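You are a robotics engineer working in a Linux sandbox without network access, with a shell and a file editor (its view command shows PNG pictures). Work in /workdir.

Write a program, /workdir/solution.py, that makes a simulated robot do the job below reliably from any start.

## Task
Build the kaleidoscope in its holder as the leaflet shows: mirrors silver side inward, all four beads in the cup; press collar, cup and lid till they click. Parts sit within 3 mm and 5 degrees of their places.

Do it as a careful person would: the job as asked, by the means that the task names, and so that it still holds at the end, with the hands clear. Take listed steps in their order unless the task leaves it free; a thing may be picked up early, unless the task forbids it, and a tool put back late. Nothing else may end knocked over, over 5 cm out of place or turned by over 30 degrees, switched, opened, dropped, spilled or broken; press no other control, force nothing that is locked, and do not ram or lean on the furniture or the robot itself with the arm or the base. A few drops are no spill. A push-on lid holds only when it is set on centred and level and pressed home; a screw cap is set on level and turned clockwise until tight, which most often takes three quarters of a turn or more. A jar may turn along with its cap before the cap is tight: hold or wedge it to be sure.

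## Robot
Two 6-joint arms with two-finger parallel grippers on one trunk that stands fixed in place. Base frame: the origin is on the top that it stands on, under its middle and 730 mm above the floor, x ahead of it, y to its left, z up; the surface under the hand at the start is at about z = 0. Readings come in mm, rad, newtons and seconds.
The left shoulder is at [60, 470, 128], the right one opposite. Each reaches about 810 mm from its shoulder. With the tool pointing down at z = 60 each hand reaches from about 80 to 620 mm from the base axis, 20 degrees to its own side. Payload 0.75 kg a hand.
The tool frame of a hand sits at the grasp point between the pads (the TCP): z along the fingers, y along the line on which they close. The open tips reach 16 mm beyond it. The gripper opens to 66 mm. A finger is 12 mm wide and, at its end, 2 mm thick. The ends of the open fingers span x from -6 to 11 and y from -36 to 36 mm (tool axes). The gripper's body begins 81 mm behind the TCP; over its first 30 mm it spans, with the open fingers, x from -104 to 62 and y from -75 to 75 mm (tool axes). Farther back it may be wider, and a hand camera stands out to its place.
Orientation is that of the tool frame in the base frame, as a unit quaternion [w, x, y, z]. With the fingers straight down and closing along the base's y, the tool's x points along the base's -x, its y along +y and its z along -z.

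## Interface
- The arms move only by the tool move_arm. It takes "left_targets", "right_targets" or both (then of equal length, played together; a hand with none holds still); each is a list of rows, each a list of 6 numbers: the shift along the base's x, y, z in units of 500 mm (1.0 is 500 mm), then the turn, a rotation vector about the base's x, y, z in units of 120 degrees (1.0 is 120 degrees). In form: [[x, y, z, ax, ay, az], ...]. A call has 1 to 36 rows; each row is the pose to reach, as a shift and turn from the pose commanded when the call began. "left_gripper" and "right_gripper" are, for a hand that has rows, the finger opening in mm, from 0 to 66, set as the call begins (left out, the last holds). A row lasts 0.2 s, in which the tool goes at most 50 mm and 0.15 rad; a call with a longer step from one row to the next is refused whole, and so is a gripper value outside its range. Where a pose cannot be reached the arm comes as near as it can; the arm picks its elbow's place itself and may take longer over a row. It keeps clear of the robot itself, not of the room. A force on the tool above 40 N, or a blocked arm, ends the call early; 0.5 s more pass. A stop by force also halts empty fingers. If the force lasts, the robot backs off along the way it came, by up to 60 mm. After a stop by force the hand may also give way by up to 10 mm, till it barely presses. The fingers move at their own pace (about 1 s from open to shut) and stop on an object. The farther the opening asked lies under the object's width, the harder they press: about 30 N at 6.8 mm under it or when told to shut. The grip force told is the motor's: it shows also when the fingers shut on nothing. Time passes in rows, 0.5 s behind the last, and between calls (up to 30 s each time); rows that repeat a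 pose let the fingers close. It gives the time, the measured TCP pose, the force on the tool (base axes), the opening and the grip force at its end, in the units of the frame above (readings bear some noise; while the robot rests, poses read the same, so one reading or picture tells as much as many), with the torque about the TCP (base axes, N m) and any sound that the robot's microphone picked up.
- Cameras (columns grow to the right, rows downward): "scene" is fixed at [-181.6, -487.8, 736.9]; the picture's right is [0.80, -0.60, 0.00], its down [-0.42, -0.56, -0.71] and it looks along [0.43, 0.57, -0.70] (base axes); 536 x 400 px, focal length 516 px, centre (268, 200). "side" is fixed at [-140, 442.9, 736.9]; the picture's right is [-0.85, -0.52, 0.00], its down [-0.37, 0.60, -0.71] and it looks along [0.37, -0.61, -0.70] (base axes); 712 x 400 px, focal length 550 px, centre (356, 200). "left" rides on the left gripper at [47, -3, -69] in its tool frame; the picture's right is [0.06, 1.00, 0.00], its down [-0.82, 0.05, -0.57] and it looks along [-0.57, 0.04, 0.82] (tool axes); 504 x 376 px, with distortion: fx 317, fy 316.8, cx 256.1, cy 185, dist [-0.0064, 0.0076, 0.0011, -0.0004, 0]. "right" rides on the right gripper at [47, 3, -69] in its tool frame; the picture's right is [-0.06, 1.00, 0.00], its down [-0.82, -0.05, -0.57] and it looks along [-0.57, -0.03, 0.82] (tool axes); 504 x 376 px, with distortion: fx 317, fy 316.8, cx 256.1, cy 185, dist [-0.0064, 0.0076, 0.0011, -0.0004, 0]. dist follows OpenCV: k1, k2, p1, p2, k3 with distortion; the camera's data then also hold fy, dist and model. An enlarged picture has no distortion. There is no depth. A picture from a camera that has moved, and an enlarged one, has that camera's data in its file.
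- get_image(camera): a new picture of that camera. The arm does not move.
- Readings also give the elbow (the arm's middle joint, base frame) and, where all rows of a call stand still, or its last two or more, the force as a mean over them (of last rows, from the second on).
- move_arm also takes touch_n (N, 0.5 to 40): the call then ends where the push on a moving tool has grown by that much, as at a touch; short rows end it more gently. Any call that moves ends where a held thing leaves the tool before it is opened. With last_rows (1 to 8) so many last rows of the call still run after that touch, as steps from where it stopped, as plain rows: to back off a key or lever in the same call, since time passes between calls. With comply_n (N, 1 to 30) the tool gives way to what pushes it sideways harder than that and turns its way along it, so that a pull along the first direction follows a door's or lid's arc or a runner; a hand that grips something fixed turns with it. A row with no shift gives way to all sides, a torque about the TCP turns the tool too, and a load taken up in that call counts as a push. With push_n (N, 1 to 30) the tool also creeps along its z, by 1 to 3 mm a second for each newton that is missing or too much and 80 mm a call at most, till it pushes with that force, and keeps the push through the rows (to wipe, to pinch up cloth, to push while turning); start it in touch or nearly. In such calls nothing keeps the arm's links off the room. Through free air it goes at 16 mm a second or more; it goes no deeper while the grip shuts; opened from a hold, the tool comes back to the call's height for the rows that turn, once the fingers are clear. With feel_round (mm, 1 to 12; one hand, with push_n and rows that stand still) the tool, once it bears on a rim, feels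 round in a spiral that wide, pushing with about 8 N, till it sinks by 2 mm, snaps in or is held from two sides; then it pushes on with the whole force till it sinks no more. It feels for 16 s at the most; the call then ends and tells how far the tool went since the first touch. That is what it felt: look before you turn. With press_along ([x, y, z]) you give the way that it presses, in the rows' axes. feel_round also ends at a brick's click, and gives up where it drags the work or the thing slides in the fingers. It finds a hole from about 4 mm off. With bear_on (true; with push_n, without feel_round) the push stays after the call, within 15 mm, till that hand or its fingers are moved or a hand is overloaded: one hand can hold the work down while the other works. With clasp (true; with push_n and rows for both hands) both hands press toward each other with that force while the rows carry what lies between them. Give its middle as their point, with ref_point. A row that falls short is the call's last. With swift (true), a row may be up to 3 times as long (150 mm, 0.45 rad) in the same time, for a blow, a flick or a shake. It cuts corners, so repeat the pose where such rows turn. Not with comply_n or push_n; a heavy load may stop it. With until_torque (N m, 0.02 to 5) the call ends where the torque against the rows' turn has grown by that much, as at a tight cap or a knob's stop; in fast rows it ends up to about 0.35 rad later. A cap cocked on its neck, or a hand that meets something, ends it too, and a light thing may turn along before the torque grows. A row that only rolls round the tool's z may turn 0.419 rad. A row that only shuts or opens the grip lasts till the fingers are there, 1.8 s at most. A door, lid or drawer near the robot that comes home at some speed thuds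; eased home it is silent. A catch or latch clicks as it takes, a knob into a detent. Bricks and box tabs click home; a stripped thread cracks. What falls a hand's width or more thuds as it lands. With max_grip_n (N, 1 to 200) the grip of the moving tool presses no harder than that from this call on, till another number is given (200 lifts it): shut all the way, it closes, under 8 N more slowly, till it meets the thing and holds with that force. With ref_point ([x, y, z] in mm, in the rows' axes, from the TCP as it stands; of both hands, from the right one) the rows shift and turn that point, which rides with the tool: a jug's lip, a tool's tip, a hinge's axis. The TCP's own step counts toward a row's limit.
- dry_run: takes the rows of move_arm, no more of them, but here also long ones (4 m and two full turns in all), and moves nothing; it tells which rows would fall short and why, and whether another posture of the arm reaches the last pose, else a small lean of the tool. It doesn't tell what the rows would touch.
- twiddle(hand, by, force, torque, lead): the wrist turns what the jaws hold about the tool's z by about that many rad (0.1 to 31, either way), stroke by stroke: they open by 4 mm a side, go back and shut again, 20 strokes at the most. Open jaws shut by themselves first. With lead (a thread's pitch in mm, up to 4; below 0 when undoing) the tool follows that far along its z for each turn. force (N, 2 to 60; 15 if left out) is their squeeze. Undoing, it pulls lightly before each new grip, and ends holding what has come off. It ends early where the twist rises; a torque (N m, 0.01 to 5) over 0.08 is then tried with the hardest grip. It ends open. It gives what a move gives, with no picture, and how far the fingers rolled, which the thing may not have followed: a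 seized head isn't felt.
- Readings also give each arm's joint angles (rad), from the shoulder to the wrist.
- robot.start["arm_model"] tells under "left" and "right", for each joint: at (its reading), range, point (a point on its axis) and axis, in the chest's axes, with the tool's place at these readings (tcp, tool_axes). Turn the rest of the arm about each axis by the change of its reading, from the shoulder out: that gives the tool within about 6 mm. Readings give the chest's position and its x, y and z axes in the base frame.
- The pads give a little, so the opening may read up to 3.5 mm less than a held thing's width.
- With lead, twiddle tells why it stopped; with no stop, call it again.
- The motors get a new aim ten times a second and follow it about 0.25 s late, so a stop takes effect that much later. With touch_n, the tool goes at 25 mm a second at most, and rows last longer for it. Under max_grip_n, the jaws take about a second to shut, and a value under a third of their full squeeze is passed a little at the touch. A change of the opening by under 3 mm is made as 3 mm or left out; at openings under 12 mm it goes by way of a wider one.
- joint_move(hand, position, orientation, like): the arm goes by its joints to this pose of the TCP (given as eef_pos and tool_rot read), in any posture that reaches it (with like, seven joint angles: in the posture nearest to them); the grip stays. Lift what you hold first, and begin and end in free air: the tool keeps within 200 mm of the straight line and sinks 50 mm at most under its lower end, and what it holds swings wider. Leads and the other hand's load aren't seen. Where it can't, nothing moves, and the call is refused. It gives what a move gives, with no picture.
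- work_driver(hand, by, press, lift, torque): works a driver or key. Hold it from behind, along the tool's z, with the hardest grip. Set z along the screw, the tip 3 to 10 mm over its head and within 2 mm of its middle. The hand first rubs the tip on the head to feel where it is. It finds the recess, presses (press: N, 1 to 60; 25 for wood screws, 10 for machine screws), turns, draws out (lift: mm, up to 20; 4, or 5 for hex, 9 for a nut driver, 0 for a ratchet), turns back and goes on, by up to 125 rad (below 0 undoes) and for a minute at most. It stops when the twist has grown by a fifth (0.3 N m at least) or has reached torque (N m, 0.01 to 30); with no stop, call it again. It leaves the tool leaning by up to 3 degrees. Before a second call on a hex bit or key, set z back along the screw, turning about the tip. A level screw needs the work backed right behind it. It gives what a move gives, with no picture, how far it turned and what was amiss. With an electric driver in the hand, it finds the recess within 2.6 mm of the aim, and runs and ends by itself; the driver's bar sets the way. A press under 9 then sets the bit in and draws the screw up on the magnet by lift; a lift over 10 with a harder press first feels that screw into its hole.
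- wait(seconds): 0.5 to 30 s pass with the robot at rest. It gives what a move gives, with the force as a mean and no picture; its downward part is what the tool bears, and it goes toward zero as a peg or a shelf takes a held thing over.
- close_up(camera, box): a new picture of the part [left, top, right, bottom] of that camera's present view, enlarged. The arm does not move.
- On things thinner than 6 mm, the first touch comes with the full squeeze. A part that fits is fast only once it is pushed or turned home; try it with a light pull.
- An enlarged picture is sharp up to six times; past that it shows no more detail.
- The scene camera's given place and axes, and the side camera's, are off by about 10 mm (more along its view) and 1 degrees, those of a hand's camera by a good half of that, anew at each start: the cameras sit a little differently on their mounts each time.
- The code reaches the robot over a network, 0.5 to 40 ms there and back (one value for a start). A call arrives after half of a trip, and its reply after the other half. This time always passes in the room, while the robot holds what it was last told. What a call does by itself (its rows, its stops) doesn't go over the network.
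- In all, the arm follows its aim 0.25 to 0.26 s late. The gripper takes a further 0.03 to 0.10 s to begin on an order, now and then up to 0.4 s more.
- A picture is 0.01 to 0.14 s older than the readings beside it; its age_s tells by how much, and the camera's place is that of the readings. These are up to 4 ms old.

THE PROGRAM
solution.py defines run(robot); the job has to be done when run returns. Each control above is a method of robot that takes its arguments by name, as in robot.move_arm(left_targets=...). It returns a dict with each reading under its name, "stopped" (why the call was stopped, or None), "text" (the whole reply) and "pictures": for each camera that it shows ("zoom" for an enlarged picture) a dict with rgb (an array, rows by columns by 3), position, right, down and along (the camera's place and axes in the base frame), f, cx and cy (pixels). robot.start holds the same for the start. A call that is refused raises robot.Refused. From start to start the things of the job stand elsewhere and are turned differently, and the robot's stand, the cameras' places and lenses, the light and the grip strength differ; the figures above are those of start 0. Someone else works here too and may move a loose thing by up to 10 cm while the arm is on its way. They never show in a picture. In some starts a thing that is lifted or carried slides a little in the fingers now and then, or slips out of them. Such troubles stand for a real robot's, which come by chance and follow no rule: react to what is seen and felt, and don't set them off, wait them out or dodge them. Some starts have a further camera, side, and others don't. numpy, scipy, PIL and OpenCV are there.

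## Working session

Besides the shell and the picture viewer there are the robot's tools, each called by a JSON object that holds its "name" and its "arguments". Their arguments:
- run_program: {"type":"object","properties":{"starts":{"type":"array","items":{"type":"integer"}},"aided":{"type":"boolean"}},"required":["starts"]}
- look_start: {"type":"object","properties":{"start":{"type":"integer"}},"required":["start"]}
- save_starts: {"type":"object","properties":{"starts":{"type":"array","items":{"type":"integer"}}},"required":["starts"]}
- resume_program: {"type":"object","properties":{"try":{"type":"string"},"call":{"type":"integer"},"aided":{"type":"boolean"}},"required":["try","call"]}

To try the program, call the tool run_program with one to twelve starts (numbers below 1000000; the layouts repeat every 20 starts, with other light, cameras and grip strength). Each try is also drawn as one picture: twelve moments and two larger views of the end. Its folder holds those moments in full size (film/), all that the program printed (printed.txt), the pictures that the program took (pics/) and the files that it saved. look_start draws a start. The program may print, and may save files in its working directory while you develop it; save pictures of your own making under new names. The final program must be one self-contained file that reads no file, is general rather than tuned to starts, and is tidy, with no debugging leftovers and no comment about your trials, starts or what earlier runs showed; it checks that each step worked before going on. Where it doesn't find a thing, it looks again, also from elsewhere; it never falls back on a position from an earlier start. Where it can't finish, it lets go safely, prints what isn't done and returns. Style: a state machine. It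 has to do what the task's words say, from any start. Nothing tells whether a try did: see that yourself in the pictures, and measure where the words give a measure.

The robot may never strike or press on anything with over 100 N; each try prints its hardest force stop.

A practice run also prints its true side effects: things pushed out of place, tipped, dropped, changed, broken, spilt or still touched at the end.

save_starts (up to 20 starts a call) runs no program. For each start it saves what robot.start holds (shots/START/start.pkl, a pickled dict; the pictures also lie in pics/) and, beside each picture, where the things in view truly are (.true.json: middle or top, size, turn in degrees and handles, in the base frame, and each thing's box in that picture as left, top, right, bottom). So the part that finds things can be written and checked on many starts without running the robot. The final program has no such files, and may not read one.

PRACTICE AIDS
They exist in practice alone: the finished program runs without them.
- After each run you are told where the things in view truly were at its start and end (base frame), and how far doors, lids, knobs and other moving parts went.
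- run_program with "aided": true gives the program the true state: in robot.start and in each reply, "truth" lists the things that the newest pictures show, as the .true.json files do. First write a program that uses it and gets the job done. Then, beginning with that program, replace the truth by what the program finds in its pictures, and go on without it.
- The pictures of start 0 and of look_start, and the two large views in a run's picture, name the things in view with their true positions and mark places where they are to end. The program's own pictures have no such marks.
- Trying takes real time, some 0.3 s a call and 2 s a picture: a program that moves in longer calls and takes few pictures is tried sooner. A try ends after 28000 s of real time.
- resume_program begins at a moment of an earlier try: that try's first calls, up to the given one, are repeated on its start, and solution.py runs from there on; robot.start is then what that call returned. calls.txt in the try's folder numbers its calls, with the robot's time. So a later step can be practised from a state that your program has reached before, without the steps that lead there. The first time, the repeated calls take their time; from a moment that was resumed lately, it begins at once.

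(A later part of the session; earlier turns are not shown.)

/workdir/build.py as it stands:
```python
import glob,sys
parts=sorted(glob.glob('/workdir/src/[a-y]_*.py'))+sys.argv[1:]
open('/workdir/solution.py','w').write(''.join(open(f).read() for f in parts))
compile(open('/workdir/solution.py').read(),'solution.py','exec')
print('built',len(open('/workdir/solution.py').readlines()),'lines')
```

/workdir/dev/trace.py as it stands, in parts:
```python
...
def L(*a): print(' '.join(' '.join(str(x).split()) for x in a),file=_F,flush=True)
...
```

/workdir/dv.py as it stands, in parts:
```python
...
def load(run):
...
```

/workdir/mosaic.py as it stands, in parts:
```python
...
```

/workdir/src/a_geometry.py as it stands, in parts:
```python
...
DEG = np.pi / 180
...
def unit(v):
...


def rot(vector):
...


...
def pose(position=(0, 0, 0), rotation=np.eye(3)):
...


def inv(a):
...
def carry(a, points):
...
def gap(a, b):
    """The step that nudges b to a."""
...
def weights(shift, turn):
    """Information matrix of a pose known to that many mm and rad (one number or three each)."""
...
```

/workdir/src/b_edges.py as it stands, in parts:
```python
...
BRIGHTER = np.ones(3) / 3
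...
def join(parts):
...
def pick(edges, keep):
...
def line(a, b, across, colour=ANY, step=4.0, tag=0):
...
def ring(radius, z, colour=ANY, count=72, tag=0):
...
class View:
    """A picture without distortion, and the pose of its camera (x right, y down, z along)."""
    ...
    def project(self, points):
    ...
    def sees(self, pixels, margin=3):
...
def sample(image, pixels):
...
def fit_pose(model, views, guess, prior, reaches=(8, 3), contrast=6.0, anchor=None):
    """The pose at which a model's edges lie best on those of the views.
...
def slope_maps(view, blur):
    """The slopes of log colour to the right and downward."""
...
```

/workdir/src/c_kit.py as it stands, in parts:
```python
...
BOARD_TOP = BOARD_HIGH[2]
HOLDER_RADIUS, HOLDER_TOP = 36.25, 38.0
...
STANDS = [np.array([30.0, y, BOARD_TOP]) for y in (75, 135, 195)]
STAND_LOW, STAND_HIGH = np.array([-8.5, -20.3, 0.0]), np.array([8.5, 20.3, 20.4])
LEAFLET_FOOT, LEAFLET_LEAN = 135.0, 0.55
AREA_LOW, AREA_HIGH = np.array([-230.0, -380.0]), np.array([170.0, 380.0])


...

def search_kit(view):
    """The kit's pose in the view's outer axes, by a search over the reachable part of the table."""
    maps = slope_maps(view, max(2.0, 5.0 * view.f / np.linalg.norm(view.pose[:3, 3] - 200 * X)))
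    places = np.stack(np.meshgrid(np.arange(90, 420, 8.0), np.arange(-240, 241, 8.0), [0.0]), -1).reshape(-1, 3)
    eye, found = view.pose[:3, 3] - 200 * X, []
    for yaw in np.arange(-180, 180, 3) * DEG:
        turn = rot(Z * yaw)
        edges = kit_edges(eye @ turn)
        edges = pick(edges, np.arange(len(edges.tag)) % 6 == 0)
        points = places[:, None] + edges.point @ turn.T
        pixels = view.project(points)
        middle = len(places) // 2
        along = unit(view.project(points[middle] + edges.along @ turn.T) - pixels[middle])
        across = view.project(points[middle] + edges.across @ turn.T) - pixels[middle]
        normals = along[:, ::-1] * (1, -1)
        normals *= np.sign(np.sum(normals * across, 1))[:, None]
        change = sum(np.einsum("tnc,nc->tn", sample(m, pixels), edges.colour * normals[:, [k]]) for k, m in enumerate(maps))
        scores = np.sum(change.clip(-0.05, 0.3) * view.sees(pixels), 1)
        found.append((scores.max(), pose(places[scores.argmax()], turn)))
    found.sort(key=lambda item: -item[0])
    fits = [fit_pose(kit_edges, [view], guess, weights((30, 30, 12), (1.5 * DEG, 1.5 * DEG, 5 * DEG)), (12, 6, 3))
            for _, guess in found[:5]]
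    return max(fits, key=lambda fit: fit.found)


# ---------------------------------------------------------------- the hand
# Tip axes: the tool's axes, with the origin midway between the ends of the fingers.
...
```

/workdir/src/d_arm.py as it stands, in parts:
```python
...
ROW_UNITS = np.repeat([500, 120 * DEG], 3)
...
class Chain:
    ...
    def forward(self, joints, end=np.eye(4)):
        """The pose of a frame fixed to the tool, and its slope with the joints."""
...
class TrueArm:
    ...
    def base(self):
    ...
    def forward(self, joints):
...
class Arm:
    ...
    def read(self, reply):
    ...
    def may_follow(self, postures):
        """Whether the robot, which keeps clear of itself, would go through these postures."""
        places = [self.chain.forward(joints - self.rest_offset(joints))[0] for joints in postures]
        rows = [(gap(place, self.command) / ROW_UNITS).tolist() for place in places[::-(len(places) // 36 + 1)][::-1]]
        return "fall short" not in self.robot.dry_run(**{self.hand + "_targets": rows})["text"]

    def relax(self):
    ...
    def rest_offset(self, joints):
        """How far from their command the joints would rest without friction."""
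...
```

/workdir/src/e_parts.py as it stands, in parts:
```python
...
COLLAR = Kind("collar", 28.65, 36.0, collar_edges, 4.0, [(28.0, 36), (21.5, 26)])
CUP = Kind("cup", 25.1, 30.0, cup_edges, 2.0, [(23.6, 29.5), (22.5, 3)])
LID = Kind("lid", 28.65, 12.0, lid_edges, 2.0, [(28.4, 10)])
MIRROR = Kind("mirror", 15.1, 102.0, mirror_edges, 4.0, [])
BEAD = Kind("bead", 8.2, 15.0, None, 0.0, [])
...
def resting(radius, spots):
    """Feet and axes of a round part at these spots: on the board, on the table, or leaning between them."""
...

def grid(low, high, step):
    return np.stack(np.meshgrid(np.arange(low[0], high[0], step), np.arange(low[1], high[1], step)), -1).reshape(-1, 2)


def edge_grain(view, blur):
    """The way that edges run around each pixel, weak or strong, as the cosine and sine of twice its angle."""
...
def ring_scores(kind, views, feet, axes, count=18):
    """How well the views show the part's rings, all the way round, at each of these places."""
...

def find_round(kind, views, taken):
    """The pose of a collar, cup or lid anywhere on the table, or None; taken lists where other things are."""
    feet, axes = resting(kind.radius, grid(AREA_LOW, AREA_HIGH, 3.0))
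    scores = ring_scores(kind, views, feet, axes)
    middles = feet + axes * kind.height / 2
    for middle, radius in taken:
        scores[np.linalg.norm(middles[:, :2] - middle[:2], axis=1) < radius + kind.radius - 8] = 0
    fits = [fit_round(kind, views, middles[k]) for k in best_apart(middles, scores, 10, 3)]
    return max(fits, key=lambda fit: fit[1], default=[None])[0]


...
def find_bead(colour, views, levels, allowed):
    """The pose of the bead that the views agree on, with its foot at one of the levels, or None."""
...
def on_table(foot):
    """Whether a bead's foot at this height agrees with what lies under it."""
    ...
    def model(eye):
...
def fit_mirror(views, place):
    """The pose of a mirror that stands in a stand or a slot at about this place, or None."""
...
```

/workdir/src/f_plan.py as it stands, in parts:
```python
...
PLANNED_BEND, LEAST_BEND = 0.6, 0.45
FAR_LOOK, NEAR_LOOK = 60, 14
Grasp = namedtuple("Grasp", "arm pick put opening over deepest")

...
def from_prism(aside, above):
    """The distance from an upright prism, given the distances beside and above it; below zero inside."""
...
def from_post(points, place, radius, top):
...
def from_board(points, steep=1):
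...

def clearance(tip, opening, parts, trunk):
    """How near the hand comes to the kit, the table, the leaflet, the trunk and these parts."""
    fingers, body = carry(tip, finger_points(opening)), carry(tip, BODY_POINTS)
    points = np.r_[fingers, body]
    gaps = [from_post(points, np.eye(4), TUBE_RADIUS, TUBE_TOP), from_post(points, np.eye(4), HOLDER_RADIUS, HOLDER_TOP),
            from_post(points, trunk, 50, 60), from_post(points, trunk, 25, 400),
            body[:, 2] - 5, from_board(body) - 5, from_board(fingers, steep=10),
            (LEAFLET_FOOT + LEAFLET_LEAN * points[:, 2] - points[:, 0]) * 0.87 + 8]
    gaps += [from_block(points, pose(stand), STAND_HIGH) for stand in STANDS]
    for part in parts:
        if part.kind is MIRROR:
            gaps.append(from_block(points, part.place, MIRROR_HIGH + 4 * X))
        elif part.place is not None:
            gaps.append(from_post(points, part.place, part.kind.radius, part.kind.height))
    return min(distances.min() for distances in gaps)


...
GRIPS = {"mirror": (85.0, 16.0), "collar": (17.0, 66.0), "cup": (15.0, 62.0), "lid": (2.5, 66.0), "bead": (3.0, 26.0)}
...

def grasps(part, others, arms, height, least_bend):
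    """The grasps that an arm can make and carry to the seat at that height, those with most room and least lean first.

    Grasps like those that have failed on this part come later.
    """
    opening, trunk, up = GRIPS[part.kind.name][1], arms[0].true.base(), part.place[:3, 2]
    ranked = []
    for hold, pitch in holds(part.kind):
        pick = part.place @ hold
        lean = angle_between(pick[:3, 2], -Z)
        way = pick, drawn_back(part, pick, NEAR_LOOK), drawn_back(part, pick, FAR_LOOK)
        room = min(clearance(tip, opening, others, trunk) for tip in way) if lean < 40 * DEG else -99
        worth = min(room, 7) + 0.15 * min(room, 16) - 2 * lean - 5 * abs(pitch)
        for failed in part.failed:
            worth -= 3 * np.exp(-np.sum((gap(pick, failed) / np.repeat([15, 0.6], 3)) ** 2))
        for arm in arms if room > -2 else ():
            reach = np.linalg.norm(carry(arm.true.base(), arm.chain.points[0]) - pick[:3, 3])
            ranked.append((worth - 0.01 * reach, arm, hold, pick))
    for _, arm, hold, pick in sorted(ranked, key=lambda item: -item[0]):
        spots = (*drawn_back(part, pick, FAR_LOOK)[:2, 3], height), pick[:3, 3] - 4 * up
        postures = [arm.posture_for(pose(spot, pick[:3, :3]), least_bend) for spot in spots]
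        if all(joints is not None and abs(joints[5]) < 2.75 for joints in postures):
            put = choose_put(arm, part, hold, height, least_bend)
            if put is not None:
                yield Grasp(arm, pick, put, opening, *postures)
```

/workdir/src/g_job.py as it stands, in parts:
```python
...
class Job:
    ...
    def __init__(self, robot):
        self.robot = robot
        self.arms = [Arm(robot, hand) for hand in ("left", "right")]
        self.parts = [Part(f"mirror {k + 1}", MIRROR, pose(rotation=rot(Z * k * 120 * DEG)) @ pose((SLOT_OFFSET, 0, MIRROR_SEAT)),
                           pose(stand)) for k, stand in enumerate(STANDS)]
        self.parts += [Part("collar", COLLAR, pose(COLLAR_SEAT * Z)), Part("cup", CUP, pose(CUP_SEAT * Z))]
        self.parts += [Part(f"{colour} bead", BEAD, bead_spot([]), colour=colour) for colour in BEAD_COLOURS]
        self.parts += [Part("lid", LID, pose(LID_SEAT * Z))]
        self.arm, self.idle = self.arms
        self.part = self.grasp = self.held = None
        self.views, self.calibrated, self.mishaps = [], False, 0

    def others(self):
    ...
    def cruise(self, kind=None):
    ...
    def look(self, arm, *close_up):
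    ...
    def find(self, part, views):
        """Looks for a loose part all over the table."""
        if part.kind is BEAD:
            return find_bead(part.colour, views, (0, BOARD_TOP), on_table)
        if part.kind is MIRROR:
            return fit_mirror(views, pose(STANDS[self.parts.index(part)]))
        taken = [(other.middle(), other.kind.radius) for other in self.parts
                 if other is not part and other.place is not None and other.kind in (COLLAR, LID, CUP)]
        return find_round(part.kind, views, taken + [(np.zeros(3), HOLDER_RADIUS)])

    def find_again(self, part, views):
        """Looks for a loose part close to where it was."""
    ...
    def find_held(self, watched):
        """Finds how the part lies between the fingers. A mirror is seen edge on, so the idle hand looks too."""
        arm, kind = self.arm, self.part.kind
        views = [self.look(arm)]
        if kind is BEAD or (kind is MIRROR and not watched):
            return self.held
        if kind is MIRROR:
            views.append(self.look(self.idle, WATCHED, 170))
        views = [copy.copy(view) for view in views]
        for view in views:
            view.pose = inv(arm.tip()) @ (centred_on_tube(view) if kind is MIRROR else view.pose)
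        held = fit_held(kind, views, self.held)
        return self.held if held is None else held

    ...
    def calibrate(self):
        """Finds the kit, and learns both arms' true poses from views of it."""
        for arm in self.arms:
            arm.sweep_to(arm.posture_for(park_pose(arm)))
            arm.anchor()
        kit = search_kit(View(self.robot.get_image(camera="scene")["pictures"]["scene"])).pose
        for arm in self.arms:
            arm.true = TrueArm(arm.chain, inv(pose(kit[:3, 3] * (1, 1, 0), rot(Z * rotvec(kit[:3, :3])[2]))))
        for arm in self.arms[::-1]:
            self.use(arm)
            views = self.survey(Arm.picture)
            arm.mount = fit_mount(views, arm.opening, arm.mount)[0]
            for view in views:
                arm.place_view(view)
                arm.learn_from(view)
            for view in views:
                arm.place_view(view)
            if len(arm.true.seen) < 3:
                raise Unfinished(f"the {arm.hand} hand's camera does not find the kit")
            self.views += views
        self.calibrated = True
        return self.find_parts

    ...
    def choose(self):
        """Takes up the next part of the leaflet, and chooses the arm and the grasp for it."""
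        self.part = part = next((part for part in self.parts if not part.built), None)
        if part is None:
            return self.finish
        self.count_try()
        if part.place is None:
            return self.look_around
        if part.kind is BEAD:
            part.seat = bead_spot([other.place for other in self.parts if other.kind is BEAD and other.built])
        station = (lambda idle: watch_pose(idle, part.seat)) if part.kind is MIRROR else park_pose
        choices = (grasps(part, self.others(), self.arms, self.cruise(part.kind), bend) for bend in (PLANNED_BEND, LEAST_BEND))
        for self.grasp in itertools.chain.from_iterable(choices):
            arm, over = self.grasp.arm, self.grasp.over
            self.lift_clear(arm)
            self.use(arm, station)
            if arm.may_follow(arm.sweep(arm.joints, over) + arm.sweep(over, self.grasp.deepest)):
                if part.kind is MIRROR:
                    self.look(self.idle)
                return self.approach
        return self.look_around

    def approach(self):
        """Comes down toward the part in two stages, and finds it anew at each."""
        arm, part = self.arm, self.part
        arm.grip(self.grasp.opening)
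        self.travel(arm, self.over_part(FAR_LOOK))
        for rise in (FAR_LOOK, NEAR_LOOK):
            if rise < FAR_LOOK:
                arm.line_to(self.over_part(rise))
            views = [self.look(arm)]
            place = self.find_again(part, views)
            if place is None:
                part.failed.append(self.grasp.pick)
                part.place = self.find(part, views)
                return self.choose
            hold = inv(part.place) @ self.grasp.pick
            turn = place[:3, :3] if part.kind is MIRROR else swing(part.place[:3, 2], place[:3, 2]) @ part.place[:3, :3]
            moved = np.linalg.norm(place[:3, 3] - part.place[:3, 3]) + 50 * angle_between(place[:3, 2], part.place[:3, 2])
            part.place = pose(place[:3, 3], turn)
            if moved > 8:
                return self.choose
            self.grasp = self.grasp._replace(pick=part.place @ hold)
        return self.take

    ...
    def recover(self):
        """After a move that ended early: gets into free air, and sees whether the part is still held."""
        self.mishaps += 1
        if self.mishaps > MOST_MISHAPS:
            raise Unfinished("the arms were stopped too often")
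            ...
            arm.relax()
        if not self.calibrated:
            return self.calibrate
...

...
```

View /workdir/pics/m.png

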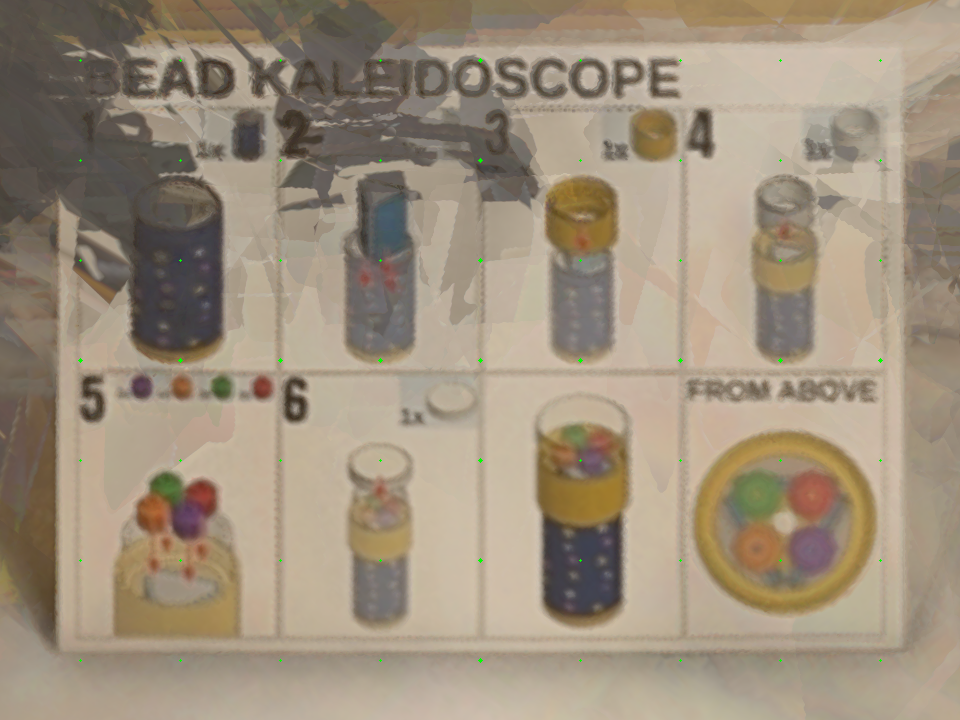

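```bash
cd /workdir; python3 - <<'E'
def sub(f,a,b):
    s=open(f).read(); assert s.count(a)==1,(f,a,s.count(a)); open(f,'w').write(s.replace(a,b))
s=open('src/c_kit.py').read()
i,j=s.index('def search_kit(view):'),s.index('# ---------------------------------------------------------------- the hand')
s=s[:i]+'''def leaflet_edges(eye):
    """The leaflet's foot, the flanks of its drawings and its round view from above."""
    parts = [line((u, low, 0), (u, high, 0), side * X, BRIGHTER, 1.5)
             for *flanks, low, high in DRAWINGS for u, side in zip(flanks, (-1, 1))]
    circle = ring(45.5, 0, BRIGHTER, 120)
    return join(parts + [line((-210, 4.5, 0), (210, 4.5, 0), -Y, -BRIGHTER), circle._replace(point=circle.point + (152.5, 69.5, 0))])


def grid(low, high, step):
    return np.stack(np.meshgrid(np.arange(low[0], high[0], step), np.arange(low[1], high[1], step)), -1).reshape(-1, 2)


def search_table(model, view, spots, turns, prior):
    """The best fit of a thing that stands at one of these spots of the table, in one of these turns."""
    places, found = np.pad(spots, ((0, 0), (0, 1))), []
    eye, middle = view.pose[:3, 3] - places.mean(0), len(places) // 2
    maps = slope_maps(view, max(2.0, 5.0 * view.f / np.linalg.norm(eye)))
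    for turn in turns:
        edges = model(eye @ turn)
        edges = pick(edges, np.arange(len(edges.point)) % 6 == 0)
        points = places[:, None] + edges.point @ turn.T
        pixels = view.project(points)
        along = unit(view.project(points[middle] + edges.along @ turn.T) - pixels[middle])
        across = view.project(points[middle] + edges.across @ turn.T) - pixels[middle]
        normals = along[:, ::-1] * (1, -1)
        normals *= np.sign(np.sum(normals * across, 1))[:, None]
        change = sum(np.einsum("tnc,nc->tn", sample(m, pixels), edges.colour * normals[:, [k]]) for k, m in enumerate(maps))
        scores = np.sum(change.clip(-0.05, 0.3) * view.sees(pixels), 1)
        found.append((scores.max(), pose(places[scores.argmax()], turn)))
    found.sort(key=lambda item: -item[0])
    return max((fit_pose(model, [view], guess, prior, (12, 6, 3)) for _, guess in found[:5]), key=lambda fit: fit.found)


def search_kit(view):
    """Fits the kit in a view in the base frame."""
    turns = [rot(Z * yaw) for yaw in np.arange(-180, 180, 3) * DEG]
    return search_table(kit_edges, view, grid((90, -240), (420, 241), 8.0), turns,
                        weights((30, 30, 12), np.array([1.5, 1.5, 5]) * DEG))


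def search_leaflet(view):
    """Fits the leaflet in a view in kit axes."""
    turns = [rot(Z * yaw) @ LEAFLET_LEAN for yaw in np.arange(-30, 31, 2) * DEG]
    return search_table(leaflet_edges, view, grid((110, -150), (340, 151), 6.0), turns,
                        weights((30, 30, 0.5), np.array([0.3, 0.3, 5]) * DEG))


'''+s[j:]
open('src/c_kit.py','w').write(s)
sub('src/c_kit.py','''LEAFLET_FOOT, LEAFLET_LEAN = 135.0, 0.55
AREA_LOW, AREA_HIGH = np.array([-230.0, -380.0]), np.array([170.0, 380.0])
''','''AREA_LOW, AREA_HIGH = np.array([-240.0, -380.0]), np.array([260.0, 380.0])

# Leaflet axes: the origin is in the middle of its foot, x runs to the reader's right and y up the sheet.
LEAFLET_LEAN = rot(Y * -60 * DEG) @ rot(Z * -90 * DEG)
LEAFLET_HALF_WIDTH, LEAFLET_LENGTH = 211.0, 308.0
DRAWINGS = [(-174, -128.5, 160, 227), (-67, -32.5, 157, 205), (35, 67, 157, 232), (138.5, 166, 157, 185),
            (-183, -119.5, 12, 42), (-63.5, -36, 22, 52), (31.5, 71, 27, 72)]
''')
sub('src/e_parts.py','''def grid(low, high, step):
    return np.stack(np.meshgrid(np.arange(low[0], high[0], step), np.arange(low[1], high[1], step)), -1).reshape(-1, 2)


''','')
E
cat > /tmp/x.py <<'E'
from dv import *
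import json
from PIL import Image
out=pickle.load(open('/tmp/leaf.pkl','rb')); print(LEAFLET_LEAN)
seen=set(); R=[]
for f in sorted(glob.glob('runs/0[12]*/pics/006_scene.png')):
    s=int(f.split('start')[1].split('/')[0])
    if s in seen or s%20 not in out: continue
    seen.add(s); d=json.load(open(f[:-3]+'json')); d['rgb']=np.array(Image.open(f).convert('RGB'))
    v=View(d); t0=time.time(); k=search_kit(v); v.pose=inv(k.pose)@v.pose; t1=time.time(); L=search_leaflet(v)
    g=gap(L.pose,out[s%20][1]@pose(rotation=LEAFLET_LEAN)); R.append((k.found,k.share,L.found,L.share,*g[:2],g[5]/DEG,t1-t0,time.time()-t1))
    if np.abs(g[:2]).max()>6: print(s,np.array(R[-1]))
R=np.array(R); print(len(R)); print(np.percentile(R,[0,10,50,90,100],axis=0))
E
python3 - < /tmp/x.py; grep -h "^\. dry " runs/024_*/log.txt | grep -v refused | sed 's/row [0-9, ]*(row [0-9]*://; s/short by.*//' | sort | uniq -c | sort -rn | head; python3 -c "
import pickle;s=pickle.load(open('shots/1/start.pkl','rb'));print(s['arm_model']['left']['range'])"
```

```text
[[ 0.    0.5  -0.87]
 [-1.    0.    0.  ]
 [ 0.    0.87  0.5 ]]
26
[[294.     0.38 342.     0.52  -0.96  -1.02  -0.66   3.79   0.55]
 [579.5    0.74 554.     0.89  -0.82  -0.31  -0.48   4.03   0.64]
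 [630.5    0.81 620.5    0.96  -0.11   0.73  -0.07   4.3    0.71]
 [690.5    0.85 645.     1.     0.97   1.86   0.27   4.51   0.75]
 [711.     0.88 652.     1.     3.24   2.36   0.59   4.84   0.78]]
     55 . dry left hand would fall short:  joint 6 at its end (1 is at the shoulder); 
     27 . dry right hand would fall short:  joint 6 at its end (1 is at the shoulder); 
      3 . dry right hand would fall short:  the arm would meet the robot's body; 
[[-3.05433, 3.05433], [-1.81514, 1.22173], [0.0, 0.0], [0.03491, 3.10669], [-3.05433, 3.05433], [-1.8326, 2.19911], [-3.05433, 3.05433]]
```

```bash
cd /workdir; grep -h "^\. dry " runs/024_start2{25,26,34}/log.txt | cut -c1-200 | awk 'NR%14<2' | head -14; cat > /tmp/x.py <<'E'
from dv import *
J=[]
for run in sorted(glob.glob('runs/02[134]*/log.pkl')):
    D=pickle.load(open(run,'rb'))
    for f in D['follow']: J+=list(f['path'])
J=np.array(J); print(len(J))
for lo in np.arange(-3,3,0.5):
    m=(J[:,5]>=lo)&(J[:,5]<lo+.5)
    if m.any(): print(lo,m.sum(),J[m,4].max().round(2),J[m,4].min().round(2))
E
python3 - < /tmp/x.py
```

```text
. dry right hand would fall short: row 20, 21, 22, 23, 24, 25, 26, 27, 28 (row 20: joint 6 at its end (1 is at the shoulder); short by 5.0 mm and 1.082 rad; another posture of the arm reaches the last
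. dry run refused right [ 91.64 -34.66 26.13] z[-4.99 11.96] yaw 28.4
. dry left hand would fall short: row 19, 20, 21, 22, 23, 24, 25, 26, 27 (row 19: joint 6 at its end (1 is at the shoulder); short by 4.0 mm and 1.274 rad; another posture of the arm reaches the last 
. dry run refused left [-69.38 160.46 29.07] z[0.18 0.02] yaw -140.0
. dry left hand would fall short: row 13, 14, 15, 16, 17, 18, 19, 20, 21 (row 13: joint 6 at its end (1 is at the shoulder); short by 5.0 mm and 2.478 rad; another posture of the arm reaches the last 
. dry run refused right [105.56 -98.04 23.3 ] z[-8.32 -2.81] yaw -9.8
. dry right hand would fall short: row 13, 14, 15, 16, 17, 18 (row 13: joint 6 at its end (1 is at the shoulder); short by 1.0 mm and 1.658 rad; another posture of the arm reaches the last pose)
. dry run refused right [105.92 -97.74 23.68] z[-3. 2.33] yaw 19.9
. dry right hand would fall short: row 14, 15, 16, 17, 18, 19 (row 14: joint 6 at its end (1 is at the shoulder); short by 1.0 mm and 1.501 rad; another posture of the arm reaches the last pose)
. dry run refused right [106.26 -97.95 24.09] z[ 3.73 -1.69] yaw 0.6
. dry right hand would fall short: row 26, 27, 28, 29, 30, 31, 32, 33, 34 (row 26: joint 6 at its end (1 is at the shoulder); short by 1.0 mm and 1.623 rad; another posture of the arm reaches the last
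. dry run refused left [-86.66 70.35 15. ] z[0. 0.] yaw -20.0
. dry left hand would fall short: row 17, 18, 19, 20, 21, 22, 23, 24 (row 17: joint 6 at its end (1 is at the shoulder); short by 6.0 mm and 1.379 rad; another posture of the arm reaches the last pose
35686
-3.0 888 1.96 0.55
-2.5 2278 2.05 0.3
-2.0 1113 1.96 0.02
-1.5 2300 1.9 0.43
-1.0 2938 2.02 0.46
-0.5 7062 2.12 0.39
0.0 6515 2.18 0.49
0.5 2897 2.0 0.43
1.0 3738 1.98 0.47
1.5 3600 1.93 0.58
2.0 1399 1.95 0.3
2.5 940 1.95 0.53
```

```bash
cd /workdir; python3 - <<'E'
def sub(f,a,b):
    s=open(f).read(); assert s.count(a)==1,(f,a,s.count(a)); open(f,'w').write(s.replace(a,b))
sub('src/d_arm.py','''        places = [self.chain.forward(joints - self.rest_offset(joints))[0] for joints in postures]
        rows = [(gap(place, self.command) / ROW_UNITS).tolist() for place in places[::-(len(places) // 36 + 1)][::-1]]
        return "fall short" not in self.robot.dry_run(**{self.hand + "_targets": rows})["text"]
''','''        rows, turn = [], np.zeros(3)
        for joints in postures[::-(len(postures) // 36 + 1)][::-1]:
            step = gap(self.chain.forward(joints - self.rest_offset(joints))[0], self.command)
            other_way = step[3:] - 2 * np.pi * unit(step[3:])
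            turn = other_way if np.linalg.norm(other_way - turn) < np.linalg.norm(step[3:] - turn) else step[3:]
            rows.append((np.r_[step[:3], turn] / ROW_UNITS).tolist())
        return "fall short" not in self.robot.dry_run(**{self.hand + "_targets": rows})["text"]
''')
sub('src/f_plan.py','''def clearance(tip, opening, parts, trunk):''','''def from_leaflet(points, leaflet):
    right, up, before = carry(inv(leaflet), points).T
    return from_prism(np.maximum(np.abs(right) - LEAFLET_HALF_WIDTH, up - LEAFLET_LENGTH), before)


def clearance(tip, opening, parts, room):''')
sub('src/f_plan.py','''from_post(points, trunk, 50, 60), from_post(points, trunk, 25, 400),
            body[:, 2] - 5, from_board(body) - 5, from_board(fingers, steep=10),
            (LEAFLET_FOOT + LEAFLET_LEAN * points[:, 2] - points[:, 0]) * 0.87 + 8]''','''from_post(points, room.trunk, 50, 60), from_post(points, room.trunk, 25, 400), from_leaflet(points, room.leaflet) - 3,
            body[:, 2] - 5, from_board(body) - 5, from_board(fingers, steep=10)]''')
sub('src/f_plan.py','Grasp = namedtuple','Room = namedtuple("Room", "trunk leaflet")\nGrasp = namedtuple')
sub('src/f_plan.py','def grasps(part, others, arms, height, least_bend):','def grasps(part, others, room, arms, height, least_bend):')
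sub('src/f_plan.py','''    opening, trunk, up = GRIPS[part.kind.name][1], arms[0].true.base(), part.place[:3, 2]''','''    opening, up = GRIPS[part.kind.name][1], part.place[:3, 2]''')
sub('src/f_plan.py','''        room = min(clearance(tip, opening, others, trunk) for tip in way) if lean < 40 * DEG else -99
        worth = min(room, 7) + 0.15 * min(room, 16) - 2 * lean - 5 * abs(pitch)''','''        spare = min(clearance(tip, opening, others, room) for tip in way) if lean < 40 * DEG else -99
        worth = min(spare, 7) + 0.15 * min(spare, 16) - 2 * lean - 5 * abs(pitch)''')
sub('src/f_plan.py','if room > -2 else','if spare > -2 else')
sub('src/e_parts.py','''def find_round(kind, views, taken):
    """The pose of a collar, cup or lid anywhere on the table, or None; taken lists where other things are."""
    feet, axes = resting(kind.radius, grid(AREA_LOW, AREA_HIGH, 3.0))
    scores = ring_scores(kind, views, feet, axes)
    middles = feet + axes * kind.height / 2
    for middle, radius in taken:
        scores[np.linalg.norm(middles[:, :2] - middle[:2], axis=1) < radius + kind.radius - 8] = 0
    fits''','''def find_round(kind, views, allowed):
    """The pose of a collar, cup or lid anywhere on the table where its middle is allowed, or None."""
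    feet, axes = resting(kind.radius, grid(AREA_LOW, AREA_HIGH, 3.0))
    middles = feet + axes * kind.height / 2
    feet, axes, middles = (column[allowed(middles)] for column in (feet, axes, middles))
    scores = ring_scores(kind, views, feet, axes)
    fits''')
sub('src/g_job.py','''        if part.kind is BEAD:
            return find_bead(part.colour, views, (0, BOARD_TOP), on_table)
        if part.kind is MIRROR:
            return fit_mirror(views, pose(STANDS[self.parts.index(part)]))
        taken = [(other.middle(), other.kind.radius) for other in self.parts
                 if other is not part and other.place is not None and other.kind in (COLLAR, LID, CUP)]
        return find_round(part.kind, views, taken + [(np.zeros(3), HOLDER_RADIUS)])
''','''        def vacant(middles):
            rounds = [other for other in self.parts if other.place is not None and other.kind in (COLLAR, LID, CUP)]
            taken = [(np.zeros(3), HOLDER_RADIUS)] + [(other.middle(), other.kind.radius) for other in rounds if other is not part]
            gaps = [np.linalg.norm(middles[:, :2] - middle[:2], axis=1) - radius for middle, radius in taken]
            return np.min(gaps + [from_leaflet(middles, self.room.leaflet)], 0) > part.kind.radius - 10

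        if part.kind is BEAD:
            return find_bead(part.colour, views, (0, BOARD_TOP), lambda foot: on_table(foot) and vacant(foot[None])[0])
        if part.kind is MIRROR:
            return fit_mirror(views, pose(STANDS[self.parts.index(part)]))
        return find_round(part.kind, views, vacant)
''')
sub('src/g_job.py','''        kit = search_kit(View(self.robot.get_image(camera="scene")["pictures"]["scene"])).pose
''','''        scene = View(self.robot.get_image(camera="scene")["pictures"]["scene"])
        kit = search_kit(scene).pose
        scene.pose = inv(kit) @ scene.pose
''')
sub('src/g_job.py','''        self.calibrated = True
''','''        self.room = Room(self.arm.true.base(), search_leaflet(scene).pose)
''')
sub('src/g_job.py','''        self.part = self.grasp = self.held = None
        self.views, self.calibrated, self.mishaps = [], False, 0''','''        self.room = self.part = self.grasp = self.held = None
        self.views, self.mishaps = [], 0''')
sub('src/g_job.py','if not self.calibrated:','if self.room is None:')
sub('src/g_job.py','grasps(part, self.others(), self.arms, self.cruise(part.kind), bend) for bend in (PLANNED_BEND, LEAST_BEND))','grasps(part, self.others(), self.room, self.arms, self.cruise(part.kind), bend)\n                   for bend in (PLANNED_BEND, LEAST_BEND))')
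E
for s in 224 230 234 235; do echo == $s; grep -E "again.*None|find (cup|green)|^look_around|^choose" runs/024_start$s/log.txt | grep -B1 -A3 None | cut -c1-170 | head -16; done
```

```text
== 224
choose collar left t=262 n=145
. again cup None | true [-166. 165. 16.] tilt 2;
. find cup [ 95.57 135. 5.61] z[17.63 -1.48] yaw 0.0
choose cup left t=272 n=149
. again cup None | true [-186. 183. 15.] tilt 0;
. find cup [-189.29 184.53 0.09] z[ 0.43 -0.17] yaw 0.0
choose cup left t=288 n=154
choose cup left t=347 n=189
== 230
choose red bead left t=389 n=224
. again green bead None | true [ 9. -1. 132.] tilt 0; [56. 22. 20.] tilt 0; [ -59. -224. 20.] tilt 0; [ 90. -124. 8.] tilt 0;
. find green bead None
choose green bead right t=404 n=229
look_around green bead right t=404 n=229
. find green bead [56.42 21.02 12. ] z[0. 0.] yaw 0.0
== 234
choose collar left t=294 n=176
. again cup None | true [-39. -97. 27.] tilt 0;
. find cup [101.4 -98.46 8.44] z[14.12 1.78] yaw 0.0
choose cup right t=309 n=182
. again cup None | true [-39. -97. 27.] tilt 0;
. find cup None
choose cup right t=326 n=186
look_around cup right t=326 n=186
. find cup [-39.32 -97.78 12.24] z[ 0.11 -0.03] yaw -0.0
== 235
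choose green bead left t=427 n=245
. again orange bead None | true [ 6. 0. 132.] tilt 0; [ -7. -7. 132.] tilt 0; [ 11. 201. 20.] tilt 0; [ -85. -164. 20.] tilt 0;
choose orange bead left t=437 n=249
choose orange bead left t=479 n=276
choose purple bead right t=536 n=307
```

```bash
cd /workdir; python3 - <<'E'
def sub(f,a,b):
    s=open(f).read(); assert s.count(a)==1,(f,a,s.count(a)); open(f,'w').write(s.replace(a,b))
sub('src/g_job.py','''                part.place = self.find(part, views)
                return self.choose
''','''                return self.look_around
''')
sub('src/g_job.py','''            views = [self.look(arm)]
            place = self.find_again(part, views)
''','''            place = self.find_again(part, [self.look(arm)])
''')
E
python3 build.py dev/trace.py
```

```text
built 1814 lines
```

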